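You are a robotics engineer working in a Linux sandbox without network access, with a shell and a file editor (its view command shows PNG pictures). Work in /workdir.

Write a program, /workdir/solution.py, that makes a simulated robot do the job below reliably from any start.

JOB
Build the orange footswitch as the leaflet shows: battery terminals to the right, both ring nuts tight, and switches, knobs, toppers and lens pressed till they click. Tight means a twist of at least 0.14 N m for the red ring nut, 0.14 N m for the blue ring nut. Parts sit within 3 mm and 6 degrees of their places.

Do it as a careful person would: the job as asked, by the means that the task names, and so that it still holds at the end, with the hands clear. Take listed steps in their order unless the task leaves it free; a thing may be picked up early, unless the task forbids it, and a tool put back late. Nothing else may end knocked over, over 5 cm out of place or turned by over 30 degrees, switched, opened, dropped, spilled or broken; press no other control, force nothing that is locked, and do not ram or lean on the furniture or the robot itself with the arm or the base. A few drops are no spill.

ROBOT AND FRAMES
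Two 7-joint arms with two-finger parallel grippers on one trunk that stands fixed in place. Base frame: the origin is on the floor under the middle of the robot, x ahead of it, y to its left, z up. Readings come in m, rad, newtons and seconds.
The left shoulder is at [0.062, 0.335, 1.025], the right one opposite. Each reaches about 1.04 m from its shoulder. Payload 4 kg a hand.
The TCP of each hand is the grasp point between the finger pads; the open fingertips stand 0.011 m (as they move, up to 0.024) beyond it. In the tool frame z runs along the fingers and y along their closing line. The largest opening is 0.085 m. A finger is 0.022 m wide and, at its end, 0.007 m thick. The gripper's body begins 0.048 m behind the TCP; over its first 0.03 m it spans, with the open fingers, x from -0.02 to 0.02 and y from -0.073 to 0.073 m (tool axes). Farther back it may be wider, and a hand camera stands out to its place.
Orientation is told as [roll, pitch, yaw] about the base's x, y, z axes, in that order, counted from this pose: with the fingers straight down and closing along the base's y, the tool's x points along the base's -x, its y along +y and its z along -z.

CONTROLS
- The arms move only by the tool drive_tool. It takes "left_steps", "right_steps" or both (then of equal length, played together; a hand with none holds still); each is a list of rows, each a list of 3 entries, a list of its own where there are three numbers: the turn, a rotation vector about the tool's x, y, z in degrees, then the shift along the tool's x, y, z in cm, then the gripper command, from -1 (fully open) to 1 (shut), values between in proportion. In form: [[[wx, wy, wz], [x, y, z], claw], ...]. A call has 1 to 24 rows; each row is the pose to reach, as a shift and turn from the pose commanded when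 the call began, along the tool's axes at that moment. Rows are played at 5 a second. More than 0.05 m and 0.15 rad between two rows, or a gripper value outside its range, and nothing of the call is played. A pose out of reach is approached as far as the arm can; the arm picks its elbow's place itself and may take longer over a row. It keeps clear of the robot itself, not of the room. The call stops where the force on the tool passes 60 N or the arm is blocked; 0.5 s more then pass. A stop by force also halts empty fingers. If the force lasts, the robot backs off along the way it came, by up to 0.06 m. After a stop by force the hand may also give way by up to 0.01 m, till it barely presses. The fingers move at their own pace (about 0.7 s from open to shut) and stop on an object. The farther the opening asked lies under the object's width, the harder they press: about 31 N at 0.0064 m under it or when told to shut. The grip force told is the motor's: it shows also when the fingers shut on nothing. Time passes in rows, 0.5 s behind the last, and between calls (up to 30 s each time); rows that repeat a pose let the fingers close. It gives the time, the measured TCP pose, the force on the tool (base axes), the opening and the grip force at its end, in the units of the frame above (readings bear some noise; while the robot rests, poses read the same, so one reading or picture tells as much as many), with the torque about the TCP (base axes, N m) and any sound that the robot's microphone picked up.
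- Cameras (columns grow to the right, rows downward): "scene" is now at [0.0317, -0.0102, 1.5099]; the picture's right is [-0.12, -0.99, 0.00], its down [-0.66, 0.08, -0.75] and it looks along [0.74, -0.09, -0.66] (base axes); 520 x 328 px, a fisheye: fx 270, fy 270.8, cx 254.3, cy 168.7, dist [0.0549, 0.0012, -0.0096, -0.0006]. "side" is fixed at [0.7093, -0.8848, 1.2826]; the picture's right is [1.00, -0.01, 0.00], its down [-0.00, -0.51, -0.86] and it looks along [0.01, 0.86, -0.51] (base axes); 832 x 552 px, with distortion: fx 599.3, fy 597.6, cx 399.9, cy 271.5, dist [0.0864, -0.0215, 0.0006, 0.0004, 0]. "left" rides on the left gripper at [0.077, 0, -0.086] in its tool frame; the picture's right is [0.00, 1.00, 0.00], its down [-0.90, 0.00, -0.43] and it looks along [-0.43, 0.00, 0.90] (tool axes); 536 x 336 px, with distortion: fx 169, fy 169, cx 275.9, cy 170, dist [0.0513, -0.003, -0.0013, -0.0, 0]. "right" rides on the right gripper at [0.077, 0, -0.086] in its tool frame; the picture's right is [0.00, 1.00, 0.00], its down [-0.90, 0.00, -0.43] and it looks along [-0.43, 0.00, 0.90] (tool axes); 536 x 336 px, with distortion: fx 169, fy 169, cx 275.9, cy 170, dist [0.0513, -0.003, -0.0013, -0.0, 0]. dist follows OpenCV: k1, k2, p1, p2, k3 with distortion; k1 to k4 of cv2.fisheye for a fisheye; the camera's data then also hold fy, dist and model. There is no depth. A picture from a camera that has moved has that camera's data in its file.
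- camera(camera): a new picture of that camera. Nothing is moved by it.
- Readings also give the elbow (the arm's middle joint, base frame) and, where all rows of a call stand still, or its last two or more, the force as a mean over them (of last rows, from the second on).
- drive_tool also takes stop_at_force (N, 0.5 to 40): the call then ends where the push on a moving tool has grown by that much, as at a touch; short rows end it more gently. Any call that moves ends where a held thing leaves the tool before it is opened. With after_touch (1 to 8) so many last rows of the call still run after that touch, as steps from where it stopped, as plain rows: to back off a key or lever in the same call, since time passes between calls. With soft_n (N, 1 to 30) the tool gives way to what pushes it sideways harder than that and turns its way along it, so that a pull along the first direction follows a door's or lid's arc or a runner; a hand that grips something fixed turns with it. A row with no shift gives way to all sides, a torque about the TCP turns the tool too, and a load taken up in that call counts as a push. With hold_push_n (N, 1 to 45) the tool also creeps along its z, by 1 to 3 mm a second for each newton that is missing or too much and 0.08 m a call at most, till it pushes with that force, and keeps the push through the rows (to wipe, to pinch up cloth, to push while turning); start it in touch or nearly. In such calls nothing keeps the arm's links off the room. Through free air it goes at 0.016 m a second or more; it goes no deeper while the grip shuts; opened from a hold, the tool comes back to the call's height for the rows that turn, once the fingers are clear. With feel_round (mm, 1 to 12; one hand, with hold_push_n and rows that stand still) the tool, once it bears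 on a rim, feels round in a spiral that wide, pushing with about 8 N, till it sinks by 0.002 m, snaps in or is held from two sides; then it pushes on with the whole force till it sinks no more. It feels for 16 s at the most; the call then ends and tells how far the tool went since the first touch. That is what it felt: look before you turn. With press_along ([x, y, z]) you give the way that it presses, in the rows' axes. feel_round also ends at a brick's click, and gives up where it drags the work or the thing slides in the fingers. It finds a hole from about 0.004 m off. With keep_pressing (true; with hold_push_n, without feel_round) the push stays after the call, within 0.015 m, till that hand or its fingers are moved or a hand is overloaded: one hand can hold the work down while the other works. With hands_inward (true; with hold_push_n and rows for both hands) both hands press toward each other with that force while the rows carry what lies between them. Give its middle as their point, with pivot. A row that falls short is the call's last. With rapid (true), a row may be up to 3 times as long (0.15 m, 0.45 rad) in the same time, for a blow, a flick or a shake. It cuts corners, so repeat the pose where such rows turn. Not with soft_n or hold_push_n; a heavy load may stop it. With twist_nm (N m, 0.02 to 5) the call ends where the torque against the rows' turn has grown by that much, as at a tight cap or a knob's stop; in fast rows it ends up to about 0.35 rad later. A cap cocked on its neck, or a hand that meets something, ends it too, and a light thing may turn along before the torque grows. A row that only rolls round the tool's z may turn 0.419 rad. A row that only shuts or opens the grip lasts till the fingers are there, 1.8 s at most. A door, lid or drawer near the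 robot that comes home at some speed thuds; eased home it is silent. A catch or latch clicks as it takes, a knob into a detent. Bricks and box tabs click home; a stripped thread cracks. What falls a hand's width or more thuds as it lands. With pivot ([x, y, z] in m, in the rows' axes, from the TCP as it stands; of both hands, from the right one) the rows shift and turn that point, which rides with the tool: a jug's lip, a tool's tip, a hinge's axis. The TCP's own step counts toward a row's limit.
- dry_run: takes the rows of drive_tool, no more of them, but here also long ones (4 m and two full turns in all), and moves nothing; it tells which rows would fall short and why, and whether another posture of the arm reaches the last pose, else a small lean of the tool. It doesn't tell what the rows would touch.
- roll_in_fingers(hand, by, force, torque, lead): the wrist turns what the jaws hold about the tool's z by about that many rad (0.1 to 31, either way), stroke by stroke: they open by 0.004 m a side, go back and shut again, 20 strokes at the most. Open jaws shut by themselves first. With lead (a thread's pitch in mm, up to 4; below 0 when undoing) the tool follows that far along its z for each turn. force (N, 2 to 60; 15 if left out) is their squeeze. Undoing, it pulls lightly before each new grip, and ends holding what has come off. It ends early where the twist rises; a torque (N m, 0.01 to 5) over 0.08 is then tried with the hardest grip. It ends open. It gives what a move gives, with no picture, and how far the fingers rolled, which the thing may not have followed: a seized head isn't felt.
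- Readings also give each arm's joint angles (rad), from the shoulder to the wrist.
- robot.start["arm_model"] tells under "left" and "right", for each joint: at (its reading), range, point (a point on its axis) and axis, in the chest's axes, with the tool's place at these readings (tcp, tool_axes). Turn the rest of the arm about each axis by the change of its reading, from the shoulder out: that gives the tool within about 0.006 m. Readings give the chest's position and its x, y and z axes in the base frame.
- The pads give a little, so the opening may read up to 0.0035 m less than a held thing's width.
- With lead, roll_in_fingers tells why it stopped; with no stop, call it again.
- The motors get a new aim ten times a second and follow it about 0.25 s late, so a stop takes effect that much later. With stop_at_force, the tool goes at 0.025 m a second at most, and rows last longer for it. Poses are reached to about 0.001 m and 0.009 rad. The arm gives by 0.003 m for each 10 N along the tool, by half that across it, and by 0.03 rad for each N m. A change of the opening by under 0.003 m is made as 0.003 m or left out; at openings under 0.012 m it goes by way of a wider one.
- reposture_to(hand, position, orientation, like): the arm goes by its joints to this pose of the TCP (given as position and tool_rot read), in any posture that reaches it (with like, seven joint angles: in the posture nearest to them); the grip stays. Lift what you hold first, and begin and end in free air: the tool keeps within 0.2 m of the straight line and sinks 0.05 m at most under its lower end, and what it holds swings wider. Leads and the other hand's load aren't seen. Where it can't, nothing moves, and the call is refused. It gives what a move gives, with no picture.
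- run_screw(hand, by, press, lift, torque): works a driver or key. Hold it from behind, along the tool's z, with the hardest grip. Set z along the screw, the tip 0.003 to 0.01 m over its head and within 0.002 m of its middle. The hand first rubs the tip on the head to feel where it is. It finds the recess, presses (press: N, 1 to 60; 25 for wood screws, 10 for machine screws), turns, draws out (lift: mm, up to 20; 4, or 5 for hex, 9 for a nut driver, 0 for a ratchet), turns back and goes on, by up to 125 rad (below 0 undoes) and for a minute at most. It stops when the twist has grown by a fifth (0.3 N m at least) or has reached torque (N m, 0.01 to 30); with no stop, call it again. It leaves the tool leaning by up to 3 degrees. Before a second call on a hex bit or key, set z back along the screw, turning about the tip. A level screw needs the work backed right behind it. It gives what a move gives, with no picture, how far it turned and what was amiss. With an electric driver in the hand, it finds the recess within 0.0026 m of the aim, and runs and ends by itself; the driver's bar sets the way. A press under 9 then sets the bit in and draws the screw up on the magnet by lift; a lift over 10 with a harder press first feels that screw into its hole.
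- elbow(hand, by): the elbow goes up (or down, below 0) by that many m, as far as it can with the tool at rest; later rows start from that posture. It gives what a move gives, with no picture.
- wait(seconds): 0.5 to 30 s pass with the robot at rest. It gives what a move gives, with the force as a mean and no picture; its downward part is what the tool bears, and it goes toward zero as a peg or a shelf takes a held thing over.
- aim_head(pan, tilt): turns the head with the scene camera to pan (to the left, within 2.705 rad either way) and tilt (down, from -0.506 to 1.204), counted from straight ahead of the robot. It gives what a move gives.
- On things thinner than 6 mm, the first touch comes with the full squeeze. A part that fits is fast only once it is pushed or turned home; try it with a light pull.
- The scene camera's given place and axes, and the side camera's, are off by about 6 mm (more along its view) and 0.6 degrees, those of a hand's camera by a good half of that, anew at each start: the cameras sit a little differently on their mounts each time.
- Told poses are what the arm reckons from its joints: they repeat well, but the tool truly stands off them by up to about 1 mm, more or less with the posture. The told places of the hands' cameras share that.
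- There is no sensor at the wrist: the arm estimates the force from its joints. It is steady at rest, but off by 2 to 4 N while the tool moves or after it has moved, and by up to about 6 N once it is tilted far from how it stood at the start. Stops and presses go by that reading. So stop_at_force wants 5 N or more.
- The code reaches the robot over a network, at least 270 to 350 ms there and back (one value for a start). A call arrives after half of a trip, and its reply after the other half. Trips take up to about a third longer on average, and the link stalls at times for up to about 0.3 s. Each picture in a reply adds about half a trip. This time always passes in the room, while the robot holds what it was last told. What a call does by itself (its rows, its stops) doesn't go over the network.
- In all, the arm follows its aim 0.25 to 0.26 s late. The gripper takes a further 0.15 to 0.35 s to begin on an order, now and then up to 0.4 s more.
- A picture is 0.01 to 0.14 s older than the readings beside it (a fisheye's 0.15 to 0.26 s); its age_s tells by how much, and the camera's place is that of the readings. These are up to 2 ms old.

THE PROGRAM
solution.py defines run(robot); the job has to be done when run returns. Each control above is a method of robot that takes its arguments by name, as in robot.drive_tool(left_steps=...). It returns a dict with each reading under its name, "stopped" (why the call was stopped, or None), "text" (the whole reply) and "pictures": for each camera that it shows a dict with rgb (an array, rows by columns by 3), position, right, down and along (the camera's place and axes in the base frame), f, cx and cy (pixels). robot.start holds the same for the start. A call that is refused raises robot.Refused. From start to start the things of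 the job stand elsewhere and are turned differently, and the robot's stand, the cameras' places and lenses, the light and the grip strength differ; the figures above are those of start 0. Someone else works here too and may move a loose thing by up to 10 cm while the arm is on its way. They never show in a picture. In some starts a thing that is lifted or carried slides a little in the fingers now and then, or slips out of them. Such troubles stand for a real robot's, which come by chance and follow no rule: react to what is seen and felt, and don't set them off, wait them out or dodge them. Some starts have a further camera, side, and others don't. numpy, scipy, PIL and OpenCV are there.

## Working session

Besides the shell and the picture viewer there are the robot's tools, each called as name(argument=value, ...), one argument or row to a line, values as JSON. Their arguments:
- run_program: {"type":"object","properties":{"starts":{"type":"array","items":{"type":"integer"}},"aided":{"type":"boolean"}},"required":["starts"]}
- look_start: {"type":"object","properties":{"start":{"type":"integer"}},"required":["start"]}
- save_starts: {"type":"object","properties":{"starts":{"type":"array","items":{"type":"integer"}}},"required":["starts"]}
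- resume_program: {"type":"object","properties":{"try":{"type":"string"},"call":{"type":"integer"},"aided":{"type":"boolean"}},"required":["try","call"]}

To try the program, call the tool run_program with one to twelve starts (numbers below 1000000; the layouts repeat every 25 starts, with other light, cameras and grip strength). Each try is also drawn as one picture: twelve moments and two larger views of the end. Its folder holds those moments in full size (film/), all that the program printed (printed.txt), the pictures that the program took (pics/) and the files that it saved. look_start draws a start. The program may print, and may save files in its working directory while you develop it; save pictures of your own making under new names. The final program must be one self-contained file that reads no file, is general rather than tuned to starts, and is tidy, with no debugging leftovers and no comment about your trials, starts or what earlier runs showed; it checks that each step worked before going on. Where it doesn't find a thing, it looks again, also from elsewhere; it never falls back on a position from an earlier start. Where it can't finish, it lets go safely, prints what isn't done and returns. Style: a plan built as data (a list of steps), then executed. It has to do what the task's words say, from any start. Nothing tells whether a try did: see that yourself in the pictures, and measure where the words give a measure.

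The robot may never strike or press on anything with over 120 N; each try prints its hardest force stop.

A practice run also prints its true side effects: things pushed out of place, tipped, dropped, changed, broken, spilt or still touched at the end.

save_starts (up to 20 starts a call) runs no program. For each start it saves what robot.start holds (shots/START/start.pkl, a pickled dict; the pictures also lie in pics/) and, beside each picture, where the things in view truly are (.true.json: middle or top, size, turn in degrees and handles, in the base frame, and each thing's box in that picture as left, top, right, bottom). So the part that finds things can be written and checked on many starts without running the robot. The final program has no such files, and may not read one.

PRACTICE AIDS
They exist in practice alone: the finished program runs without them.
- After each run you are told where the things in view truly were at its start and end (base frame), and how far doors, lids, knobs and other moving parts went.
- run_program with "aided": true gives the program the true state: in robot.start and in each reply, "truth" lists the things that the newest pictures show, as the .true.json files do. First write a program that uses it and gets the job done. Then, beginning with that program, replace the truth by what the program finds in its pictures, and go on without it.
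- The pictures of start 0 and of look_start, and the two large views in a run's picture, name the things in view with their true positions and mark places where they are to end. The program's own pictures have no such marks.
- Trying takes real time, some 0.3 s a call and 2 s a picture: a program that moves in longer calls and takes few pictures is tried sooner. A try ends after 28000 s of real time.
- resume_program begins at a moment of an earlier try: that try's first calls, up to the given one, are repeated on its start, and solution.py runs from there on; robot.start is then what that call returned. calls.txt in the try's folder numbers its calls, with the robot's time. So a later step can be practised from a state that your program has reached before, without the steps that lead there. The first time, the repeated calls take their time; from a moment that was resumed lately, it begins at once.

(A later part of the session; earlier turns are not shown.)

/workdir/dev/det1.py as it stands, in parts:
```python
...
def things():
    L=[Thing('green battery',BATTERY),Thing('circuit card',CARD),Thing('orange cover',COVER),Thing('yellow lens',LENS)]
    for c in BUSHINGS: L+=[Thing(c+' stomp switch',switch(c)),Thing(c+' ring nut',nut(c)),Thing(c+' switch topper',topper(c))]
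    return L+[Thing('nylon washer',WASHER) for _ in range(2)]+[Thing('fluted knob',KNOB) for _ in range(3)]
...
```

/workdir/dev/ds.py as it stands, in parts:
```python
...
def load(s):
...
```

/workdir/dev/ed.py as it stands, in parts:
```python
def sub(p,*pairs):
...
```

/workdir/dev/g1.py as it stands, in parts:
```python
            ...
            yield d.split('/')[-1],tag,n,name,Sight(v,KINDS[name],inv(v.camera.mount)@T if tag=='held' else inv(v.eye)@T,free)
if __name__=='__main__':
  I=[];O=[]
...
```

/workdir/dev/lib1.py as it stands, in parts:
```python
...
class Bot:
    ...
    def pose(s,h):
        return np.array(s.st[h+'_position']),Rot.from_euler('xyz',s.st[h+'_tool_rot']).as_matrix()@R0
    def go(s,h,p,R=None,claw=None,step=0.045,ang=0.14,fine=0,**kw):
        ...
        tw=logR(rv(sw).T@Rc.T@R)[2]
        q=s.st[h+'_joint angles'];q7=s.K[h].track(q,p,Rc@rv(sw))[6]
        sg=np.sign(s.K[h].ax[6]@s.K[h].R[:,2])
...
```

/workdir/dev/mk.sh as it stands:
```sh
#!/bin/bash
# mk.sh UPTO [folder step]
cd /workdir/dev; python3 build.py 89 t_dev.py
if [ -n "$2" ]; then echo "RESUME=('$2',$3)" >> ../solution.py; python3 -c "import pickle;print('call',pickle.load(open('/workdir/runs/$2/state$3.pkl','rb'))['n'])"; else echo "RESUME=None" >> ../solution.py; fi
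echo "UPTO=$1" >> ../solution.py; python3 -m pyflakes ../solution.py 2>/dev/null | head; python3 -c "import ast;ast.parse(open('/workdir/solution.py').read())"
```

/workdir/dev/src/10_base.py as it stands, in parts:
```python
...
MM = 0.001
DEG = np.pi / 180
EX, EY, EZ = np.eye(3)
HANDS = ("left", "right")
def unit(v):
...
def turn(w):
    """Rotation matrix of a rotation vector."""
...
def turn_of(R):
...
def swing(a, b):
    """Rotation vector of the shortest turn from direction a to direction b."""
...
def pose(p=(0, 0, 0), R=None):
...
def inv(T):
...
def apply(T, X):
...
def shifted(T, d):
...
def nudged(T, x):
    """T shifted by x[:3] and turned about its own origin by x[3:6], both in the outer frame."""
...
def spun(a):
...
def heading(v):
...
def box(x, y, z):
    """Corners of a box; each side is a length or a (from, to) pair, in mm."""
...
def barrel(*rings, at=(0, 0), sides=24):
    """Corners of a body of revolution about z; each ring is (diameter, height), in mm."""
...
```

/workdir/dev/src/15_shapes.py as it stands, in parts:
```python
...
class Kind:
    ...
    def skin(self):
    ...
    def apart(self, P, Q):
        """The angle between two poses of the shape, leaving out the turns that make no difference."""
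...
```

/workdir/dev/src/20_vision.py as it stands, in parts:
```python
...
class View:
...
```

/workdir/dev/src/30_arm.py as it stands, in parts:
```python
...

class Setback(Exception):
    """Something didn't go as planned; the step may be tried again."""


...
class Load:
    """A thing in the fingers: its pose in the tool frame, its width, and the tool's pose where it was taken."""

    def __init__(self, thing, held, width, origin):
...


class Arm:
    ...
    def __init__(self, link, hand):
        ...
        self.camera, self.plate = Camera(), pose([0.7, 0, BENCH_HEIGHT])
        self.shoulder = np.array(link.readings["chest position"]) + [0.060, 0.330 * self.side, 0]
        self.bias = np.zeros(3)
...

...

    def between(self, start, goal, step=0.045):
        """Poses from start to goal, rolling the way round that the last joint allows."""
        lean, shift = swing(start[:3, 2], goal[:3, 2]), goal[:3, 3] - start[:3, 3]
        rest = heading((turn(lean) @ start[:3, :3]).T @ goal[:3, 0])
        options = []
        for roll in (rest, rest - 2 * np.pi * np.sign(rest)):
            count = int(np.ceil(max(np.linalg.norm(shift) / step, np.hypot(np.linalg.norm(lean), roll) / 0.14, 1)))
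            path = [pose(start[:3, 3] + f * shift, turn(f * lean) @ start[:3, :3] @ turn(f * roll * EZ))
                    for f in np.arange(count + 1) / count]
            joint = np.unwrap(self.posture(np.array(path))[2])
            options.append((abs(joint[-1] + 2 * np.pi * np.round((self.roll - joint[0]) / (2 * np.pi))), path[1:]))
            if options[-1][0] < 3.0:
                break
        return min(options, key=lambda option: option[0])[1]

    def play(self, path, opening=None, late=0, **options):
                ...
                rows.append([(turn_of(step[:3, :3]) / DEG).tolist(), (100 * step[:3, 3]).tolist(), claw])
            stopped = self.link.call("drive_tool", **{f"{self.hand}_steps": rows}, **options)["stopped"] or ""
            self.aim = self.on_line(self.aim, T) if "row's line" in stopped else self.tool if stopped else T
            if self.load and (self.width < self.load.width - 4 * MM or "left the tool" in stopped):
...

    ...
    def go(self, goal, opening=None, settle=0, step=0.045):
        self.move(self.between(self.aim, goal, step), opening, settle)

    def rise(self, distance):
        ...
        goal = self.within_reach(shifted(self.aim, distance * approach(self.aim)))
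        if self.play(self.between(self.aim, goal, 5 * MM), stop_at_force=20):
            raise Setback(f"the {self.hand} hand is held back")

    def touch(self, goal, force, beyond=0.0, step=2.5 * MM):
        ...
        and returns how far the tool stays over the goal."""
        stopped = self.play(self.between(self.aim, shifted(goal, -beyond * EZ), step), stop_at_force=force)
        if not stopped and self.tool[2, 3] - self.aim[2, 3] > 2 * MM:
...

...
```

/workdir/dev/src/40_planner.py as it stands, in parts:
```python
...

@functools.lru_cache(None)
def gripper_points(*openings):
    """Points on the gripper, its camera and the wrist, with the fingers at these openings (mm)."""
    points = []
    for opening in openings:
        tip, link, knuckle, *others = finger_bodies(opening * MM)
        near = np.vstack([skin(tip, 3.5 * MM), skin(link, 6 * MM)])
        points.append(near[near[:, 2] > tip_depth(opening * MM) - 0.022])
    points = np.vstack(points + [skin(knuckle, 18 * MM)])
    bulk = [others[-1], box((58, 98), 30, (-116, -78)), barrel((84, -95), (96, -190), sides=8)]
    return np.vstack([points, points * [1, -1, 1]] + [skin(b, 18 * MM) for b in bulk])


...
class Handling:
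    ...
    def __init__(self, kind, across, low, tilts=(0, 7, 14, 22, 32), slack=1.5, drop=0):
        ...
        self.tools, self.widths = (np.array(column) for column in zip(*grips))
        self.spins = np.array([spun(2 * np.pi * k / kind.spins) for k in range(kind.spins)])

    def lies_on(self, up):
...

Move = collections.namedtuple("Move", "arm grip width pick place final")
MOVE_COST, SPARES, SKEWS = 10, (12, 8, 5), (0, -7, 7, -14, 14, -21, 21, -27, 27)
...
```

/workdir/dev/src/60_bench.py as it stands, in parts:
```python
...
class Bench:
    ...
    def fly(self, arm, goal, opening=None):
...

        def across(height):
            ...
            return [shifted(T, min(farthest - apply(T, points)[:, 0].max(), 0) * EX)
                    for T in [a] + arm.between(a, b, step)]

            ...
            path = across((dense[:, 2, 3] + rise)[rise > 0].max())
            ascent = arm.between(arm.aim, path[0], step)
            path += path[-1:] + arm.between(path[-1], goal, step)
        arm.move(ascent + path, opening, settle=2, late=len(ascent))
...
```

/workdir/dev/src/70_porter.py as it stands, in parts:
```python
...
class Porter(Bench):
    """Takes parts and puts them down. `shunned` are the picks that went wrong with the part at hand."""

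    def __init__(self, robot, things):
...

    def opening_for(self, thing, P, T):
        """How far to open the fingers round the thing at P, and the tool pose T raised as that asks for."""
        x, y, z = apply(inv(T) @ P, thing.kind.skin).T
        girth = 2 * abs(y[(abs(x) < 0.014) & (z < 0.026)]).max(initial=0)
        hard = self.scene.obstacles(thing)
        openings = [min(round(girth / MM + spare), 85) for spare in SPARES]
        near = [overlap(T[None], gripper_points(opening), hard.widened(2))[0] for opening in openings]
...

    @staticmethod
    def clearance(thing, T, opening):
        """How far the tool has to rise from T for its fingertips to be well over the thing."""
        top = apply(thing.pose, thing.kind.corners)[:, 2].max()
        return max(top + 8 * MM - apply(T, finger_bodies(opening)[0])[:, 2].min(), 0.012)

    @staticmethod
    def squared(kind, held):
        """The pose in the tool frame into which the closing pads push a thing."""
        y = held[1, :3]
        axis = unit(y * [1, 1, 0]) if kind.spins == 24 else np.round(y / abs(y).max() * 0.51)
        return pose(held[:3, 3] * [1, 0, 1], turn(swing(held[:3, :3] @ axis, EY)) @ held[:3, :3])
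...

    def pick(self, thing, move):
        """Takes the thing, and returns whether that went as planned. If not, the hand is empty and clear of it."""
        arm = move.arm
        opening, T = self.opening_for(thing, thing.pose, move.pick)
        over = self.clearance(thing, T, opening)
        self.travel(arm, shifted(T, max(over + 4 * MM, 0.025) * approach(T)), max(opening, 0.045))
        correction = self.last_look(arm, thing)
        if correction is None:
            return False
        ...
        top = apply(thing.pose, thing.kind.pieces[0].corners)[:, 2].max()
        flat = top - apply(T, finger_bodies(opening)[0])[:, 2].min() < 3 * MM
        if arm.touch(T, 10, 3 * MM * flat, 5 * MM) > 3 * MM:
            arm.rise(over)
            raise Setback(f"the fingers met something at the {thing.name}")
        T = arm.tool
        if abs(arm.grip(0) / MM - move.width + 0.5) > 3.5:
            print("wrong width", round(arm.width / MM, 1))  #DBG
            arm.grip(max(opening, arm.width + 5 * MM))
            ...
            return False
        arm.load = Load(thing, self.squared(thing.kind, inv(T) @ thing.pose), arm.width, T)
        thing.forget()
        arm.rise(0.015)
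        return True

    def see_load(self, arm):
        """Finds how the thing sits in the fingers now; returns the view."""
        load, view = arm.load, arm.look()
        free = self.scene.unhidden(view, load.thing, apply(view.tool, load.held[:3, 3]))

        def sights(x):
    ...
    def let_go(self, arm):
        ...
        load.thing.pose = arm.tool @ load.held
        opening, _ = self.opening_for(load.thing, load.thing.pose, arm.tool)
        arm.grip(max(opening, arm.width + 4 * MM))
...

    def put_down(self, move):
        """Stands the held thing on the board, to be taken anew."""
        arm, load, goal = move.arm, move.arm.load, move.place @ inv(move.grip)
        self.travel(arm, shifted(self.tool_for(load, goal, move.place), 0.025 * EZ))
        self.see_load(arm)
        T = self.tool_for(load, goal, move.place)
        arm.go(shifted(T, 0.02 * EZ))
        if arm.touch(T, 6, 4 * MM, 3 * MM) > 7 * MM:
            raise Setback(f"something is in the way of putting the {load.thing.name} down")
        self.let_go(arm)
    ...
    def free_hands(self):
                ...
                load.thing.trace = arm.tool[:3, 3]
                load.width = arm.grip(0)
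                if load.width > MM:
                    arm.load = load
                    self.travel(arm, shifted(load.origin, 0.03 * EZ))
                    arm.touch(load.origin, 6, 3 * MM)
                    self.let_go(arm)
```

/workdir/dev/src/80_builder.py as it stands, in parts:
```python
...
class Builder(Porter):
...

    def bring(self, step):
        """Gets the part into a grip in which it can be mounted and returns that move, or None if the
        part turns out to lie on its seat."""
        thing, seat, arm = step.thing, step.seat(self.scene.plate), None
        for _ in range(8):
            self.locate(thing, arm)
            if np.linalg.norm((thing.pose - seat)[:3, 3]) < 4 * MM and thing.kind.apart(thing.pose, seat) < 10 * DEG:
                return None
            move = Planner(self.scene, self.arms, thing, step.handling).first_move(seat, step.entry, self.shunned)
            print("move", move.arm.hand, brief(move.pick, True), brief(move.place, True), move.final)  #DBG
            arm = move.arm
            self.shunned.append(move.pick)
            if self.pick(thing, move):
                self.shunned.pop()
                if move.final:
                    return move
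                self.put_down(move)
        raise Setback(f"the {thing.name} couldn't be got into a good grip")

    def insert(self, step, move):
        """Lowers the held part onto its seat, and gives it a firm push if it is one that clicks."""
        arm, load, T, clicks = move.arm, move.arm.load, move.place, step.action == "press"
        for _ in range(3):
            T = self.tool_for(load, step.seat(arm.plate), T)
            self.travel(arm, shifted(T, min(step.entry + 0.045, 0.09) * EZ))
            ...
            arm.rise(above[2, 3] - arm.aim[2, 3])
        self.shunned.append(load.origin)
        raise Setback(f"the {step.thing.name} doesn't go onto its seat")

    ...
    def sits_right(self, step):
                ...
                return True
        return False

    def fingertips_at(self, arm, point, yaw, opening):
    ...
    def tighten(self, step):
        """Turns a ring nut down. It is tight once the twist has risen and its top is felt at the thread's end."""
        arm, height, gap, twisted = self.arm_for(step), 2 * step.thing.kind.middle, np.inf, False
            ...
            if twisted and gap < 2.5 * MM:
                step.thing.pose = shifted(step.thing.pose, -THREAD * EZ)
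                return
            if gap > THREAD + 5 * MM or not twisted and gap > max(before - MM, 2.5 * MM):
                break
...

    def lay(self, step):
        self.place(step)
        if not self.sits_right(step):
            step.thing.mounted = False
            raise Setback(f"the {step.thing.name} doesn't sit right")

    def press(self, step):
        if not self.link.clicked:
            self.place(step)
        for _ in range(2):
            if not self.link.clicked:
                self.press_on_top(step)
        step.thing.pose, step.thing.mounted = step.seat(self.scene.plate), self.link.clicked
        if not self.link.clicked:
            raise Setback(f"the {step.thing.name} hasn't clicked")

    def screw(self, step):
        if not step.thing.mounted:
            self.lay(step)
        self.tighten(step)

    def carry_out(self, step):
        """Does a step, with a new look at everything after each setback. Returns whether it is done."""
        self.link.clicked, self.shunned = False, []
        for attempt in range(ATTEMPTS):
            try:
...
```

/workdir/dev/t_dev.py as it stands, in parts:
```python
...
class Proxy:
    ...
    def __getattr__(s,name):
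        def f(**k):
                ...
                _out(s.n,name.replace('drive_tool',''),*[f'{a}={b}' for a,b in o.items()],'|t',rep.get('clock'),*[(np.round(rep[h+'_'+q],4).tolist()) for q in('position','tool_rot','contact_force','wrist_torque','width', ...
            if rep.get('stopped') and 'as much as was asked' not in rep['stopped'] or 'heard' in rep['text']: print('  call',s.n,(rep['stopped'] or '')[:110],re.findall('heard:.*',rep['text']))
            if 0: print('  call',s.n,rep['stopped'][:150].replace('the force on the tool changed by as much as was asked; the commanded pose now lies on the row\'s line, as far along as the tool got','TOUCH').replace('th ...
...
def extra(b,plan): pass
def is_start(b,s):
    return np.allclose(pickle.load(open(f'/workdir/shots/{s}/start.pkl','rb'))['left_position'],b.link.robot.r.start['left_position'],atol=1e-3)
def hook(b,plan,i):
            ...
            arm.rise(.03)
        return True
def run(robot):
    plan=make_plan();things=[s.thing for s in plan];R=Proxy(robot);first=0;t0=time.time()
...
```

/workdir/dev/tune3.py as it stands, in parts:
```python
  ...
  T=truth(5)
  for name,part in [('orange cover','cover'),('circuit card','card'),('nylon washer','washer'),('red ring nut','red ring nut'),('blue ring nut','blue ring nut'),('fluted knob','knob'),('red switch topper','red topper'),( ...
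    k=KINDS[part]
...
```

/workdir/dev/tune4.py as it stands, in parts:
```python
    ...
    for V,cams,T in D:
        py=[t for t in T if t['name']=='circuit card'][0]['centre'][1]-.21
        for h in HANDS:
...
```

```bash
cd /workdir/dev; cp -r src old/src_v2; cat ed.py; cat > e1.py <<'E'
from ed import sub
sub('src/30_arm.py',
'''    def between(self, start, goal, step=0.045):
        """Poses from start to goal, rolling the way round that the last joint allows."""
        lean, shift = swing(start[:3, 2], goal[:3, 2]), goal[:3, 3] - start[:3, 3]
        rest = heading((turn(lean) @ start[:3, :3]).T @ goal[:3, 0])
        options = []
        for roll in (rest, rest - 2 * np.pi * np.sign(rest)):
            count = int(np.ceil(max(np.linalg.norm(shift) / step, np.hypot(np.linalg.norm(lean), roll) / 0.14, 1)))
            path = [pose(start[:3, 3] + f * shift, turn(f * lean) @ start[:3, :3] @ turn(f * roll * EZ))
                    for f in np.arange(count + 1) / count]
            joint = np.unwrap(self.posture(np.array(path))[2])
            options.append((abs(joint[-1] + 2 * np.pi * np.round((self.roll - joint[0]) / (2 * np.pi))), path[1:]))
            if options[-1][0] < 3.0:
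                break
        return min(options, key=lambda option: option[0])[1]
''','''    def route(self, start, goal, step):
        """Poses from the present posture to the goal, rolling the way round that the last joint allows."""
        path = between(start, goal, step)
        joint = np.unwrap(self.posture(np.array([start] + path))[2])
        end = joint[-1] + 2 * np.pi * np.round((self.roll - joint[0]) / (2 * np.pi))
        return path if abs(end) < np.pi else between(start, goal, step, SENSE * np.sign(end))
''',
'''class Setback(Exception):''','''def between(start, goal, step, turns=0):
    """Tool poses on the straight way from start to goal, with so many full turns added to its roll."""
    lean, shift = swing(start[:3, 2], goal[:3, 2]), goal[:3, 3] - start[:3, 3]
    roll = heading((turn(lean) @ start[:3, :3]).T @ goal[:3, 0]) + 2 * np.pi * turns
    count = int(np.ceil(max(np.linalg.norm(shift) / step, np.hypot(np.linalg.norm(lean), roll) / 0.14, 1)))
    return [pose(start[:3, 3] + f * shift, turn(f * lean) @ start[:3, :3] @ turn(f * roll * EZ))
            for f in np.arange(1, count + 1) / count]


class Setback(Exception):''',
'''            stopped = self.link.call("drive_tool", **{f"{self.hand}_steps": rows}, **options)["stopped"] or ""
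''','''            reply = self.link.call("drive_tool", **{f"{self.hand}_steps": rows}, **options)
            stopped = reply["stopped"] or "".join(re.findall("out of reach.*", reply["text"]))
''',
'self.move(self.between(self.aim, goal, step), opening, settle)','self.move(self.route(self.aim, goal, step), opening, settle)',
'self.play(self.between(self.aim, goal, 5 * MM)','self.play(between(self.aim, goal, 5 * MM)',
'self.play(self.between(self.aim, shifted(goal','self.play(between(self.aim, shifted(goal')
sub('src/60_bench.py','[a] + arm.between(a, b, step)','[a] + arm.route(a, b, step)','arm.between(arm.aim, path[0], step)','between(arm.aim, path[0], step)','arm.between(path[-1], goal, step)','between(path[-1], goal, step)')
E
python3 e1.py; cat build.py; head -20 ds.py vt.py; python3 - <<E
import pickle
s=pickle.load(open('/workdir/shots/0/start.pkl','rb'))
print(s['arm_model']['left']['range'],s['arm_model']['right']['range'])
E
grep -a "^[0-9]* *elbow" ../runs/017_start100/replies.txt | head -3 | cut -c1-250;  grep -a "roll_in" ../runs/017_start100/replies.txt | head -3 | cut -c1-450
```

```text
def sub(p,*pairs):
    p='/workdir/dev/'+p;s=open(p).read()
    for a,b in zip(pairs[::2],pairs[1::2]):
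        assert s.count(a)==1,(p,a,s.count(a)); s=s.replace(a,b)
    open(p,'w').write(s)
import sys,glob
files=sorted(glob.glob('/workdir/dev/src/*.py'))
upto=sys.argv[1] if len(sys.argv)>1 else '99'
s=''.join(open(f).read() for f in files if f.split('/')[-1][:2]<=upto)
if len(sys.argv)<=2: s=''.join(l for l in s.splitlines(True) if not l.rstrip().endswith('#DBG'))
for e in sys.argv[2:]: s+='\n'+open(e).read()
open('/workdir/solution.py','w').write(s)
==> ds.py <==
from vt import *
from truth import truth
STARTS=[0,3,5,11,14,19,20,22,24]
def load(s):
    d='007_start0' if s==0 else f'008_start{s}'
    log=pickle.load(open(f'/workdir/runs/{d}/log.pkl','rb'))
    cams={h:Camera() for h in HANDS}
    V=[]
    for l in log:
        if l[1]=='side': continue
        v=View(l[2],cams[l[1]],l[3][l[1]+'_width']);v.tag=l[0];v.hand=l[1];V.append(v)
    return V,cams,truth(s)

==> vt.py <==
import pickle,numpy as np,glob,sys,time
for f in sorted(glob.glob('/workdir/dev/src/*.py')): exec(compile(open(f).read(),f,'exec'))
np.set_printoptions(precision=2,suppress=True,linewidth=200)
from mont import mont
def tile(s,size=200,reach=2,txt=None):
    w,zoom,labels=s.draw();lo=np.array([w[1].start,w[0].start]);hi=np.array([w[1].stop,w[0].stop])
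    c=(lo+hi)/2;r=max(hi-lo)/2+3;lo=c-r;sc=size/(2*r)
    M=np.array([[sc,0,-lo[0]*sc],[0,sc,-lo[1]*sc]])
    rgb=s.view.rgb*np.where(s.free,1,0.6)[...,None].astype(np.float32)
    im=(np.clip(cv2.warpAffine(rgb,M,(size,size),flags=cv2.INTER_CUBIC),0,1)**0.8*255).astype(np.uint8)
    for p in s.kind.pieces:
        if p.colour in('busy','recess',None): cv2.polylines(im,[cv2.convexHull(((s.pixels(p.corners)-lo)*sc).astype(np.int32))],True,(0,255,255),1)
    for col,P,uv,n in s.borders():
        for q in uv: cv2.circle(im,tuple(np.round((q-lo)*sc).astype(int).tolist()),1,(0,255,0),-1)
    for q in s.match(reach)[0][:,3:5]: cv2.circle(im,tuple(np.round((q-lo)*sc).astype(int).tolist()),0,(255,0,255),-1)
    if txt: cv2.putText(im,txt,(2,12),0,.4,(0,0,0),1)
    return im
def rect(v,o,a,b,ra,rb,sc=6,grid=10,gam=0.75):
    """picture on the plane o + a*s + b*t (mm ranges), b upward"""
    s=np.arange(ra[0],ra[1],1/sc);t=np.arange(rb[1],rb[0],-1/sc);S,T=np.meshgrid(s,t)
[[-3.05433, 3.05433], [-2.19911, 2.19911], [-3.05433, 3.05433], [0.03491, 2.53073], [-3.05433, 3.05433], [-2.04204, 2.04204], [-3.05433, 3.05433]] [[-3.05433, 3.05433], [-2.19911, 2.19911], [-3.05433, 3.05433], [0.03491, 2.53073], [-3.05433, 3.05433], [-2.04204, 2.04204], [-3.05433, 3.05433]]
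7 elbow hand=right by=0.2 |t 17.3 [0.6603, -0.2696, 0.9104] [0.002, -0.002, -3.14] [1.2, -0.9, 0.6] [0.05, 0.29, 0.03] 0.0853 0.0 right hand out of reach, approached as far as the arm can: row 1
47 elbow hand=left by=0.2 |t 101.6 [0.8012, 0.2663, 0.8226] [0.255, -0.248, -0.819] [-0.4, 1.6, 0.7] [-0.15, 0.11, 0.12] 0.0849 0.0 left hand out of reach, approached as far as the arm can: row 1
68 elbow hand=right by=0.2 |t 145.2 [0.6204, 0.0596, 0.8104] [0.0, -0.002, -1.567] [1.8, -0.9, 0.1] [0.1, 0.37, -0.15] 0.0453 0.0 right hand out of reach, approached as far as the arm can: row 1
329 roll_in_fingers hand=right by=28.274 force=15 torque=0.25 lead=1.0 |t 767.5 [0.6945, -0.0323, 0.8311] [-0.015, 0.0, 0.747] [-0.1, -0.6, 0.5] [0.08, 0.13, 0.02] 0.0357 0.0 fingers rolled: 16.406 strokes: 6
338 roll_in_fingers hand=right by=25.696 force=15 torque=0.25 lead=1.0 |t 848.5 [0.6943, -0.0317, 0.8282] [-0.01, 0.002, 0.73] [0.3, -0.7, 1.5] [0.07, 0.01, -0.07] 0.0344 0.1 fingers rolled: 16.406 strokes: 6
347 roll_in_fingers hand=right by=12.566 force=15 torque=0.25 lead=1.0 |t 894.7 [0.6951, -0.0321, 0.8281] [0.0, -0.007, -2.684] [0.5, 0.0, 2.0] [-0.04, 0.04, -0.03] 0.0344 0.1 fingers rolled: 4.747 strokes: 4 stopped: the twist at the wrist rose to the torque asked for
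```

```bash
cd /workdir/dev; cat > e2.py <<'E'
from ed import sub
sub('src/30_arm.py','''        return path if abs(end) < np.pi else between(start, goal, step, SENSE * np.sign(end))
''','''        if abs(end) < np.pi or abs(joint[-1] - joint[0]) < 0.3:
            return path
        return between(start, goal, step, np.sign(end))
''')
s=open('src/40_planner.py').read()
s=s[:s.index('Move = collections')]+'''# A pick, and the tool's pose at the seat if the thing can go there in this grip.
Move = collections.namedtuple("Move", "arm width pick place")
# The costs of one more move, and of mounting a thing straight from an uncertain pose.
MOVE_COST, DOUBT = 10, 30
# How much wider than a thing the fingers may open (mm), and how far they may be skewed against its sides (degrees).
SPARES, SKEWS = (12, 8, 5), (0, -7, 7, -14, 14, -20, 20, -26, 26)


class Planner:
    """Finds the cheapest chain of picks and placings that brings a step's part to its seat.

    Tool poses that resemble the `shunned` ones cost more. `stops` are the poses in which the part can be
    put down on the way, and `onward` tells what the rest of the chain costs from each.
    """

    def __init__(self, scene, arms, step, shunned):
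        self.scene, self.arms, self.step, self.shunned = scene, arms, step, shunned
        self.handling, self.kind, self.here = step.handling, step.thing.kind, step.thing.pose
        self.hard = scene.obstacles(step.thing)
        self.near, self.broad = self.hard.widened(3), self.hard.widened(10)
        self.stops, self.onward = None, None

    def costs(self, poses, rise, strain, headroom=0.05, skews=(0,), grips=None):
        """For each pose, arm and grip: the cost of having the tool there, and the tool's pose.

        The tool may stand `rise` higher than the grip asks. `strain` is the cost of leaning it,
        and the arm must be able to go `headroom` up from there.
        """
        tools, widths = grips or (self.handling.tools, self.handling.widths)
        spins = np.array([spun(2 * np.pi * k / self.kind.spins) for k in range(self.kind.spins)])
        leans = np.array([pose(R=turn(skew * DEG * EX)) for skew in skews])
        tips = np.array([pose(EZ * (tip_depth(w * MM) - 0.008)) for w in widths])[:, None]
        variants = spins[None, :, None] @ (tools[:, None] @ tips @ leans @ np.linalg.inv(tips))[:, None]
        T = (poses[:, None, None, None] @ variants).reshape(len(poses), len(tools), -1, 4, 4)
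        tilt = np.degrees(np.arccos(np.clip(-T[..., 2, 2], -1, 1)))
        cost = strain * tilt ** 2 + 0.03 * np.tile(np.square(skews), len(spins)) + 20 * T[..., 2, 1] ** 2
        for bad in self.shunned:
            cost += 15 * ((np.linalg.norm(T[..., :3, :3] - bad[:3, :3], axis=(-2, -1)) < 0.5)
                          & (np.linalg.norm(T[..., :3, 3] - bad[:3, 3], axis=-1) < 0.04))
        sound = (tilt < 70) & (T[..., 2, 0] > -0.57) & (abs(T[..., 2, 1]) < 0.55)
        reached = np.zeros((len(self.arms),) + sound.shape, bool)
        for mask, arm in zip(reached, self.arms):
            raised = T[sound] + pose(headroom * EZ) - np.eye(4)
            mask[sound] = arm.reaches(T[sound]) & arm.reaches(raised, TRAVEL_REACH - MM)
        for width in np.unique(widths):
            chosen = reached.any(0) & (widths == width)[:, None]
            snug, wide = (gripper_points(width, width + spare) for spare in (SPARES[-1], SPARES[0]))
            need = np.maximum(overlap(T[chosen], snug, self.hard), overlap(T[chosen], BULK, self.broad))
            need = np.maximum(need + 0.5 * MM, 0)
            close, cloth = ((overlap(T[chosen], wide, r) + 0.5 * MM - need) / MM for r in (self.near, self.scene.cloth))
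            cost[chosen] += np.where(need > rise, np.inf, need / MM) + np.clip(close, 0, 6) + 0.4 * np.clip(cloth, 0, 40)
            T[chosen, 2, 3] += need
        turns = np.array([0.3 * abs(arm.posture(T)[2] - arm.roll) for arm in self.arms])
        cost = np.where(reached, cost + turns * (len(poses) == 1), np.inf)
        best = T[np.arange(len(poses))[:, None], np.arange(len(tools)), cost.argmin(-1)]
        return cost.min(-1).transpose(1, 0, 2), best.transpose(1, 0, 2, 3, 4)

    def lies_level(self, P, level):
        """Whether the ground under the thing in this pose, and around it, is even and at this level."""
        around = apply(P, self.kind.corners)[:, None] + barrel((30, 0), sides=8)
        return abs(self.hard.under(around.reshape(-1, 3)) - level).max() < MM

    def find_stops(self, goal):
        """Poses in which the thing can be put down on free parts of the board."""
        kind, scene = self.kind, self.scene
        spots = apply(scene.plate, [[x * MM, y * MM, 0] for x in range(-360, 361, 40) for y in (-118, -98, -75, 75)])
        detours = sum(np.linalg.norm(spots - P[:3, 3], axis=1) for P in (self.here, goal)) + abs(spots[:, 0] - 0.6)
        ups = [up for up in kind.rests if up[2] > 0.9 or abs(up[2]) < 0.3 and self.here[2, 2] < 0.7]
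        axes = [scene.plate[:3, :3] @ turn(yaw * DEG * EZ) @ turn(swing(up, EZ))
                for up in ups for yaw in np.arange(0, 360 / (kind.spins if up[2] > 0.9 else 1), 22.5)]
        stops, used = [], []
        for spot in spots[np.argsort(detours)]:
            if len(used) < 10 and all(np.linalg.norm(spot - other) > 0.05 for other in used):
                poses = [pose(spot - kind.lowest(R) * EZ, R) for R in axes]
                fitting = [P for P in poses if self.lies_level(P, scene.level)]
                stops += fitting
                used += [spot] * bool(fitting)
        return np.array(stops).reshape(-1, 4, 4)

    def by_stops(self, goal, end):
        """For each arm and grip: the cost of going on to the seat by way of one or more stops."""
        self.stops = self.find_stops(goal)
        if not len(self.stops):
            return np.inf
        cost, _ = self.costs(self.stops, self.handling.drop + 1.5 * MM, 0.0015)
        way = 8 * sum(np.linalg.norm((self.stops - P)[:, :3, 3], axis=1) for P in (self.here, goal))
        via = np.inf
        for _ in range(3):
            self.onward = (cost + np.minimum(end, via)).min((1, 2)) + way + MOVE_COST
            via = (cost + self.onward[:, None, None]).min(0)
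        return via

    def first_move(self, straight=True):
        """The first move of the cheapest chain, which leads `straight` to the seat only if that is allowed."""
        kind, here, goal = self.kind, self.here, self.step.seat(self.scene.plate)
        rise = max(0.3 * np.ptp(apply(here, kind.pieces[0].corners)[:, 2]), STAND_HEIGHT if kind.stand else 3 * MM)
        start, picks = (a[0] for a in self.costs(here[None], rise, 0.0015))
        end, places = (a[0] for a in self.costs(goal[None], self.handling.slack, 0.02, self.step.entry + 0.025))
        certain = here[2, 2] > 0.999 and abs(self.hard.under(apply(here, kind.corners)) - here[2, 3] + kind.middle).max() < MM
        total = start + end + DOUBT * (not certain) + 1000 * (not straight)
        if not kind.stand and total.min() > min(start.min(), 5) + MOVE_COST:
            start, skewed = (a[0] for a in self.costs(here[None], rise, 0.0015, skews=SKEWS))
            roundabout = start + self.by_stops(goal, end)
            if roundabout.min() < total.min():
                total, picks, places = roundabout, skewed, np.full(total.shape, None)
        if not np.isfinite(total.min()):
            raise Setback(f"no way to move the {self.step.thing.name} was found")
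        a, g = np.unravel_index(total.argmin(), total.shape)
        if DEBUG: print("plan cost", round(start[a, g], 1), round(total[a, g], 1), certain)  #DBG
        return Move(self.arms[a], self.handling.widths[g], picks[a, g], places[a, g])

    def stop_for(self, arm):
        """Where best to put down the thing as it is held: its pose there, and the tool's."""
        grips = inv(arm.load.held)[None], np.array([round(arm.width / MM)])
        cost, tools = (a[:, self.arms.index(arm), 0]
                       for a in self.costs(self.stops, self.handling.drop + 5 * MM, 0.0015, grips=grips))
        n = (cost + self.onward).argmin()
        if not np.isfinite(cost[n]):
            raise Setback(f"no place to put the {self.step.thing.name} down was found")
        return self.stops[n], tools[n]
'''
open('src/40_planner.py','w').write(s)
sub('src/40_planner.py','''@functools.lru_cache(None)
def gripper_points(*openings):
    """Points on the gripper, its camera and the wrist, with the fingers at these openings (mm)."""
''','''# Points on the palm, the camera and the wrist. They lie too far apart to meet a thin obstacle unless it is widened.
BULK = np.vstack([skin(body, 18 * MM) for body in (
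    finger_bodies(0)[-1], box((58, 98), 30, (-116, -78)), barrel((84, -95), (96, -190), sides=8))])


@functools.lru_cache(None)
def gripper_points(*openings):
    """Points on the whole gripper, with the fingers at these openings (mm)."""
''','tip, link, knuckle, *others = finger_bodies(opening * MM)','tip, link, knuckle = finger_bodies(opening * MM)[:3]',
'''    points = np.vstack(points + [skin(knuckle, 18 * MM)])
    bulk = [others[-1], box((58, 98), 30, (-116, -78)), barrel((84, -95), (96, -190), sides=8)]
    return np.vstack([points, points * [1, -1, 1]] + [skin(b, 18 * MM) for b in bulk])
''','''    points = np.vstack(points + [skin(knuckle, 9 * MM)])
    return np.vstack([points, points * [1, -1, 1], BULK])
''','''        self.spins = np.array([spun(2 * np.pi * k / kind.spins) for k in range(kind.spins)])
''','')
E
python3 e2.py
cat > pl1.py <<'E'
from ds import *
import vt
class FL: pass
def fake_arms(py):
    rd={'chest position':[0,0,1.025]}
    for h in HANDS: rd.update({h+'_position':np.zeros(3),h+'_tool_rot':[0,0,0],h+'_width':.085,h+'_joint angles':[0]*7})
    L=FL();L.readings=rd
    A=[Arm(L,h) for h in HANDS]
    for a in A: a.plate=pose([.696,py,.757])
    return A
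NAMES={'battery':'green battery','card':'circuit card','cover':'orange cover','washer':'nylon washer','knob':'fluted knob','lens':'yellow lens'}
def tname(p): return NAMES.get(p) or p.replace('switch','stomp switch').replace('topper','switch topper')
def scene_of(s,plan,rng):
    T=truth(s);py=[t for t in T if t['name']=='circuit card'][0]['centre'][1]-0.21
    sc=Scene(pose([.696,py,.757],turn(-np.pi/2*EZ)),[st.thing for st in plan]);used=[]
    for t in sc.things:
        q=[q for q in T if q['name']==tname(t.name) and not any(q is u for u in used)][0];used.append(q);k=t.kind
        yaw=q['yaw']*DEG;t.mounted=False
        if q['tilt']<45: R=turn(yaw*EZ)
        elif 'battery' in t.name: R=turn(yaw*EZ)@turn(np.pi/2*EX)
        elif q['tilt']>170: R=turn(np.pi*EX)
        else: R=turn((yaw+rng.integers(4)*np.pi/2)*EZ)@turn(np.pi/2*EY)
        c=np.array([k.corners.min(0),k.corners.max(0)]).mean(0);t.pose=pose(np.array(q['centre'])-R@c,R)
        if k.stand: sc.note_stand(t)
        else: t.pose=sc.ground.rest(k,t.pose)
    sc.cloth=sc.cloth.plus([box((600,830),(py*1e3+450,py*1e3+700),(0,810)),box((560,850),(py*1e3-750,py*1e3-445),(0,785))])
    return sc,py
def desc(T): 
    e=Rotation.from_matrix(T[:3,:3]@FINGERS_DOWN).as_euler('ZYX',degrees=True).round().astype(int);return f'({T[0,3]:.2f},{T[1,3]:.2f}) {e[0]%360}/{e[1]}/{e[2]}'
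def one(s):
    plan=make_plan();sc,py=scene_of(s,plan,np.random.default_rng(s));A=fake_arms(py);t0=time.time();out=[]
    for st,t in zip(plan,sc.things):
        o=[]
        for n in range(5):
            try:
                p=Planner(sc,A,st,[]);m=p.first_move();pl=m.place
                if pl is None:
                    m.arm.load=Load(t,inv(m.pick)@t.pose,m.width*MM,m.pick);m.arm.link.readings[m.arm.hand+'_width']=m.width*MM
                    P,pl=p.stop_for(m.arm);t.pose=P
            except Setback as e: o.append('NO WAY');break
            o.append(f'{m.arm.hand[0]} {desc(m.pick)}>{desc(pl)}' if 'v' in sys.argv else m.arm.hand[0])
            if m.place is not None: break
        t.pose=st.seat(sc.plate);t.mounted=True
        if 'v' in sys.argv: out.append('\n  '+t.name+' '+' | '.join(o)) if len(o)>1 or 'NO WAY' in o else 0
        elif len(o)>1 or 'NO WAY' in o: out.append(t.name.replace(' ','_')+':'+''.join(o))
    return ' '.join([str(s),str(round(time.time()-t0))+'s']+out)
if __name__=='__main__':
  import multiprocessing as mp
  print(len(gripper_points(20,30)))
  with mp.Pool(4) as P:
    for o in P.imap(one,[int(a) for a in sys.argv[1:] if a.isdigit()]): print(o)
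E
nproc; OMP_NUM_THREADS=1 python3 pl1.py $(seq 0 24)
```

```text
2
1194
0 5s battery:lr blue_switch:lr cover:lr
1 12s battery:lr red_switch:lr blue_switch:lr cover:rr knob:rr lens:rr
2 10s battery:lr red_switch:llr blue_switch:lr cover:rr knob:rr lens:rr
3 6s battery:ll red_switch:ll blue_switch:lr cover:lr
4 6s battery:lr red_switch:lr blue_switch:lr cover:lr
5 6s battery:lr red_switch:lr blue_switch:lr red_topper:rr
6 7s battery:lr red_switch:lll blue_switch:lr cover:llr
7 7s battery:lr red_switch:ll blue_switch:lr cover:lr knob:rr
8 5s battery:lr blue_switch:llr cover:rr
9 5s battery:lr red_switch:ll blue_switch:lr cover:lr
10 8s battery:lr red_switch:lr blue_switch:llr cover:rr knob:rr
11 15s battery:ll blue_switch:lr cover:ll red_topper:rrl
12 7s battery:lr red_switch:ll blue_switch:llr cover:lr
13 5s battery:lr blue_switch:lr cover:lr
14 10s battery:lr red_switch:lr blue_switch:lr cover:ll knob:rr
15 6s battery:lr red_switch:lr blue_switch:lr cover:llr
16 7s battery:lr red_switch:ll blue_switch:lr cover:lr blue_topper:rr
17 4s battery:lr blue_switch:lr cover:lr
18 5s battery:lr red_switch:ll blue_switch:lr cover:rr
19 7s battery:lr red_switch:ll blue_switch:lr cover:lr blue_topper:rr
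20 20s battery:llr red_switch:lll blue_switch:lr cover:lr red_topper:rrl
21 7s battery:ll red_switch:ll blue_switch:lr blue_topper:rr
22 16s battery:lr red_switch:ll blue_switch:lr cover:llr blue_topper:rlr lens:rr
23 6s red_switch:lll blue_switch:lr cover:ll
24 5s battery:lr red_switch:ll blue_switch:lr cover:lr
```

```bash
cd /workdir/dev; cat > e3.py <<'E'
from ed import sub
sub('src/40_planner.py','''        certain = here[2, 2] > 0.999 and abs(self.hard.under(apply(here, kind.corners)) - here[2, 3] + kind.middle).max() < MM
''','''        certain = here[2, 2] > 0.995 and self.on_board(here, 1)
''','''    def lies_level(self, P, level):
        """Whether the ground under the thing in this pose, and around it, is even and at this level."""
        around = apply(P, self.kind.corners)[:, None] + barrel((30, 0), sides=8)
        return abs(self.hard.under(around.reshape(-1, 3)) - level).max() < MM
''','''    def on_board(self, P, margin):
        """Whether there is only bare board under the thing in this pose, and so many mm around it."""
        around = apply(P, self.kind.corners)[:, None] + barrel((2 * margin, 0), sides=8)
        return abs(self.hard.under(around.reshape(-1, 3)) - self.scene.level).max() < MM
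''','self.lies_level(P, scene.level)','self.on_board(P, 15)')
sub('src/30_arm.py','''    """A thing in the fingers: its pose in the tool frame, its width, and the tool's pose where it was taken."""
''','''    """A thing in the fingers: its pose in the tool frame, its width when it sits square between the pads,
    and the tool's pose where it was taken."""
''')
sub('src/70_porter.py',
'''    """Takes parts and puts them down. `shunned` are the picks that went wrong with the part at hand."""
''','''    """Takes parts and puts them down. `shunned` are the tool poses that went wrong with the part at hand."""
''',
'''    def opening_for(self, thing, P, T):
        """How far to open the fingers round the thing at P, and the tool pose T raised as that asks for."""
        x, y, z = apply(inv(T) @ P, thing.kind.skin).T
        girth = 2 * abs(y[(abs(x) < 0.014) & (z < 0.026)]).max(initial=0)
        hard = self.scene.obstacles(thing)
''','''    @staticmethod
    def span(kind, held):
        """How far a thing in this pose in the tool frame reaches toward each pad."""
        x, y, z = apply(held, kind.skin).T
        y = y[(abs(x) < 0.014) & (z < 0.026)]
        return np.array([y.min(initial=0), y.max(initial=0)])

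    def opening_for(self, thing, T):
        """How far to open the fingers round the thing, and the tool pose T raised as that asks for."""
        girth, hard = 2 * abs(self.span(thing.kind, inv(T) @ thing.pose)).max(), self.scene.obstacles(thing)
''',
'''    @staticmethod
    def squared(kind, held):
        """The pose in the tool frame into which the closing pads push a thing."""
        y = held[1, :3]
        axis = unit(y * [1, 1, 0]) if kind.spins == 24 else np.round(y / abs(y).max() * 0.51)
        return pose(held[:3, 3] * [1, 0, 1], turn(swing(held[:3, :3] @ axis, EY)) @ held[:3, :3])
''','''    def centre_load(self, arm):
        """Follows how the pads push the held thing: to their middle, and square to them as far as its width shows."""
        load, kind = arm.load, arm.load.thing.kind
        y, excess = load.held[1, :3], arm.width - load.width
        axis = unit(y * [1, 1, 0]) if kind.spins == 24 else np.round(y / abs(y).max() * 0.51)
        kept = excess / max(np.ptp(self.span(kind, load.held)) - load.width, excess) if excess > MM else 0
        load.held = nudged(load.held, np.r_[0, 0, 0, (1 - kept) * swing(load.held[:3, :3] @ axis, EY)])
        load.held[1, 3] -= self.span(kind, load.held).mean() if kept else load.held[1, 3]
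''',
'''    def pick(self, thing, move):
        """Takes the thing, and returns whether that went as planned. If not, the hand is empty and clear of it."""
        arm = move.arm
        opening, T = self.opening_for(thing, thing.pose, move.pick)
''','''    def pick(self, thing, move, seen=True):
        """Takes the thing, after a last look if it has been `seen` where it lies.

        Returns whether that went as planned. If not, the hand is empty and clear of the thing.
        """
        arm = move.arm
        opening, T = self.opening_for(thing, move.pick)
''',
'correction = self.last_look(arm, thing)\n','correction = self.last_look(arm, thing) if seen else np.eye(4)\n',
'''        flat = top - apply(T, finger_bodies(opening)[0])[:, 2].min() < 3 * MM
        if arm.touch(T, 10, 3 * MM * flat, 5 * MM) > 3 * MM:
''','''        depth = top - apply(T, finger_bodies(opening)[0])[:, 2].min()
        if arm.touch(T, 10, 3 * MM * (depth < 3 * MM), 5 * MM) > max(0.4 * depth, 3 * MM):
''',
'''        T = arm.tool
        if abs(arm.grip(0) / MM - move.width + 0.5) > 3.5:
''','''        T, square = arm.tool, (move.width + 1) * MM
        held = inv(T) @ thing.pose
        if not square - 5 * MM < arm.grip(0) < max(square, np.ptp(self.span(thing.kind, held))) + 2.5 * MM:
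''',
'''        arm.load = Load(thing, self.squared(thing.kind, inv(T) @ thing.pose), arm.width, T)
''','''        arm.load = Load(thing, held, min(arm.width, square), T)
        self.centre_load(arm)
        print("grip", round(arm.width / MM, 1), np.degrees(turn_of(arm.load.held[:3, :3] @ held[:3, :3].T)).round(1), (arm.load.held - held)[:3, 3].round(4) / MM)  #DBG
''',
'''        load, view = arm.load, arm.look()
''','''        load, view = arm.load, arm.look()
        self.centre_load(arm)
''',
'self.opening_for(load.thing, load.thing.pose, arm.tool)','self.opening_for(load.thing, arm.tool)',
'''    def put_down(self, move):
        """Stands the held thing on the board, to be taken anew."""
        arm, load, goal = move.arm, move.arm.load, move.place @ inv(move.grip)
        self.travel(arm, shifted(self.tool_for(load, goal, move.place), 0.025 * EZ))
        self.see_load(arm)
        T = self.tool_for(load, goal, move.place)
        arm.go(shifted(T, 0.02 * EZ))
        if arm.touch(T, 6, 4 * MM, 3 * MM) > 7 * MM:
            raise''','''    def put_down(self, arm, goal, planned):
        """Stands the held thing on the board in the goal pose, with the tool about as planned."""
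        load = arm.load
        print("stop", brief(planned, True))  #DBG
        self.travel(arm, shifted(planned, 0.025 * EZ))
        self.see_load(arm)
        T = self.tool_for(load, goal, planned)
        arm.go(shifted(T, 0.02 * EZ))
        if arm.touch(T, 6, 4 * MM, 3 * MM) > 8 * MM:
            self.shunned.append(planned)
            raise''',
'''                load.width = arm.grip(0)
''','''                load.width = min(load.width, arm.grip(0))
''')
sub('src/80_builder.py',
'''            move = Planner(self.scene, self.arms, thing, step.handling).first_move(seat, step.entry, self.shunned)
            print("move", move.arm.hand, brief(move.pick, True), brief(move.place, True), move.final)  #DBG
''','''            planner = Planner(self.scene, self.arms, step, self.shunned)
            move = planner.first_move()
            print("move", move.arm.hand, brief(move.pick, True), move.place is not None and brief(move.place, True))  #DBG
''','''                if move.final:
                    return move
                self.put_down(move)
''','''                if move.place is not None:
                    return move
                self.put_down(arm, *planner.stop_for(arm))
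''',
'''        self.shunned.append(load.origin)
''','''        self.shunned += [load.origin, move.place]
''')
E
python3 e3.py; grep -n "mounted" src/*.py | cut -c1-170
```

```text
src/25_scene.py:60:        self.pose, self.views, self.trace, self.mounted = None, [], None, False
src/25_scene.py:68:        self.pose, self.views, self.mounted = None, [], False
src/25_scene.py:125:        return self.ground.plus(self.bodies(t for t in self.things if t.mounted and t is not thing))
src/25_scene.py:167:        known = self.bodies(t for t in self.things if not t.mounted or t.kind.colour == kinds[0].colour)
src/60_bench.py:97:        tallest = max((X[:, 2].max() for X in self.scene.bodies(t for t in self.things if not t.mounted)), default=0)
src/60_bench.py:135:        cover = [t for t in self.things if t.mounted and t.kind is COVER]
src/60_bench.py:137:        front = self.scene.bodies(t for t in self.things if t.mounted
src/60_bench.py:160:            if not thing.mounted:
src/60_bench.py:163:        for t in self.things: t.mounted or print("  survey", t.name, t.pose is not None and brief(t.pose))  #DBG
src/80_builder.py:12:        """Gets the part into a grip in which it can be mounted and returns that move, or None if the
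src/80_builder.py:68:        step.thing.pose, step.thing.mounted = step.seat(self.scene.plate), True
src/80_builder.py:86:            print("mounted", round(there, 2), round(best, 2), (x[:3] / MM).round(1), np.degrees(x[3:]).round(1)); [NOTE("mounted", q.view, thing, nud
src/80_builder.py:144:        step.thing.mounted = False
src/80_builder.py:150:            step.thing.mounted = False
src/80_builder.py:159:        step.thing.pose, step.thing.mounted = step.seat(self.scene.plate), self.link.clicked
src/80_builder.py:164:        if not step.thing.mounted:
```

```bash
cd /workdir/dev; cat > e4.py <<'E'
from ed import sub
s=open('src/80_builder.py').read()
a=s.index('    def bring(');b=s.index('    def insert(')
s=s[:a]+'''    def bring(self, step):
        """Gets the part into a grip in which it can be mounted and returns that move, or None if the part
        turns out to have fallen onto its seat. A part that was mounted in vain is taken off first."""
        thing, seat, arm = step.thing, step.seat(self.scene.plate), None
        for _ in range(8):
            loose, thing.mounted = not thing.mounted, False
            if loose:
                self.locate(thing, arm)
                if np.linalg.norm((thing.pose - seat)[:3, 3]) < 4 * MM and thing.kind.apart(thing.pose, seat) < 10 * DEG:
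                    return None
            planner = Planner(self.scene, self.arms, step, self.shunned)
            move = planner.first_move(straight=loose)
            print("move", move.arm.hand, brief(move.pick, True), move.place is not None and brief(move.place, True))  #DBG
            arm = move.arm
            self.shunned.append(move.pick)
            if self.pick(thing, move, seen=loose):
                self.shunned.pop()
                arm.rise(0.015 + (0 if loose else step.entry))
                if move.place is not None:
                    return move
                self.put_down(arm, *planner.stop_for(arm))
        raise Setback(f"the {thing.name} couldn't be got into a good grip")

'''+s[b:]
a=s.index('    def lay(');b=s.index('    def carry_out(')
s=s[:a]+'''    def lay(self, step):
        if not (step.thing.mounted and self.sits_right(step)):
            self.place(step)
            if not self.sits_right(step):
                raise Setback(f"the {step.thing.name} doesn't sit right")

    def press(self, step):
        if not self.link.clicked:
            self.place(step)
        for _ in range(2):
            if not self.link.clicked:
                self.press_on_top(step)
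        if not self.link.clicked:
            raise Setback(f"the {step.thing.name} hasn't clicked")
        step.thing.pose, step.thing.mounted = step.seat(self.scene.plate), True

    def screw(self, step):
        if not step.thing.mounted:
            self.lay(step)
        if not self.tighten(step):
            self.place(step)
            raise Setback(f"the {step.thing.name} didn't run down its thread")
        step.thing.pose = shifted(step.seat(self.scene.plate), -THREAD * EZ)

'''+s[b:]
open('src/80_builder.py','w').write(s)
sub('src/80_builder.py','''                step.thing.pose = shifted(step.thing.pose, -THREAD * EZ)
                return
''','''                return True
''','''        step.thing.mounted = False
        raise Setback(f"the {step.thing.name} doesn't run down its thread")
''','''        return False
''','''        """Turns a ring nut down. It is tight once the twist has risen and its top is felt at the thread's end."""''',
'''        """Turns a ring nut down. Returns whether it is tight: the twist has risen, and it is felt at the thread's end."""''')
sub('src/70_porter.py','''        thing.forget()
        arm.rise(0.015)
''','''        thing.forget()
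''','''                    self.travel(arm, shifted(load.origin, 0.03 * EZ))
''','''                    if np.linalg.norm((arm.tool - load.origin)[:3, 3]) > 0.02:
                        self.travel(arm, shifted(load.origin, 0.03 * EZ))
''')
s=open('t_dev.py').read()
a=s.index('def is_start');b=s.index('def run(robot)')
s=s[:a]+'''START=int(re.findall(r'start(\\d+)',os.getcwd())[-1]) if 'start' in os.getcwd() else -1
def hook(b,plan,i): pass
'''+s[b:]
s=s.replace("if rep.get('stopped') and 'as much as was asked' not in rep['stopped'] or 'heard' in rep['text']: print('  call',s.n,(rep['stopped'] or '')[:110],","if rep.get('stopped') and ('as much as was asked' not in rep['stopped'] or '(hand on' in rep['stopped']) or 'heard' in rep['text'] or name=='drive_tool' and 'out of reach' in rep['text']: print('  call',s.n,(rep['stopped'] or ''.join(re.findall('out of reach.*',rep['text']))[45:]).replace('the force on the tool changed by as much as was asked','TOUCH')[:110],")
open('t_dev.py','w').write(s)
E
python3 e4.py; ./mk.sh 15; head -3 ../runs/017_start100/log.txt; grep -a "^/\|runs" ../runs/017_start100/log.txt | head; cat ../runs/017_start109/log.txt | grep -a -A6 "card slipped" | cut -c1-150;  grep -a "^2[56][0-9] " ../runs/017_start109/replies.txt | sed -n 8,14p | cut -c1-260
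```

```text
calib right 0.89 [ 0.694  -0.1008  0.7565] -89.79
calib left 0.72 [ 0.6963 -0.1004  0.7575] -90.0
battery (0.7757,0.3112,0.7615) up [ 0.29 -0.03  0.96] yaw -77
/workdir/runs/017_start100 ['stopped', 'text', 'clock', 'chest position', 'chest axes', 'head pan, tilt', 'truth', 'pictures', 'arm_model']
Setback with the card: the card slipped in the fingers
  survey card (0.6816,0.1598,0.7657) up [-0.  0.  1.] yaw -91
  survey cover (0.8649,0.2258,0.7728) up [-0.09 -0.    1.  ] yaw 4
  survey washer (0.7853,-0.2395,0.7684) up [-0.01  0.03  1.  ] yaw 6
  survey washer (0.7856,-0.3198,0.7659) up [-0.  0.  1.] yaw -1
  survey red ring nut (0.7430,-0.2225,0.7609) up [-0.  0.  1.] yaw -3
  survey blue ring nut (0.7045,-0.3050,0.7609) up [-0.  0.  1.] yaw -4
260  left_steps=1 |t 595.1 [0.6804, 0.1625, 0.7831] [0.0, -0.119, -1.574] [1.5, -0.8, 1.8] [-0.01, 0.31, 0.1] 0.044 41.6
261  left_steps=3 stop_at_force=20 |t 596.6 [0.6804, 0.162, 0.7978] [0.0, -0.119, -1.574] [2.6, 1.1, 1.2] [-0.31, 0.32, -0.18] 0.0376 1.9
262  left_steps=1 |t 597.7 [0.6804, 0.162, 0.7979] [0.0, -0.119, -1.574] [2.1, 1.3, 1.4] [-0.32, 0.31, -0.17] 0.0337 41.2
263  left_steps=7 |t 600.0 [0.68, 0.1627, 0.813] [-0.007, -0.113, -1.574] [1.0, -0.7, 0.6] [-0.19, 0.1, -0.01] 0.0337 42.4
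264  left_steps=14 stop_at_force=6 |t 602.8 [0.6806, 0.1623, 0.7979] [0.0, -0.117, -1.574] [1.2, -0.4, 2.9] [-0.08, 0.32, 0.11] 0.0337 42.1 stopped in row 10 (left hand): the force on the tool changed by as much as was asked; the commanded pose now lies on the
265  left_steps=1 |t 604.3 [0.6807, 0.1624, 0.7979] [0.0, -0.119, -1.574] [1.5, -0.4, 2.7] [-0.08, 0.35, 0.12] 0.0552 0.0
266  left_steps=9 stop_at_force=20 |t 607.0 [0.6811, 0.1626, 0.8413] [0.0, -0.117, -1.574] [2.6, -2.3, 2.5] [0.22, 0.45, -0.15] 0.0552 0.1
```

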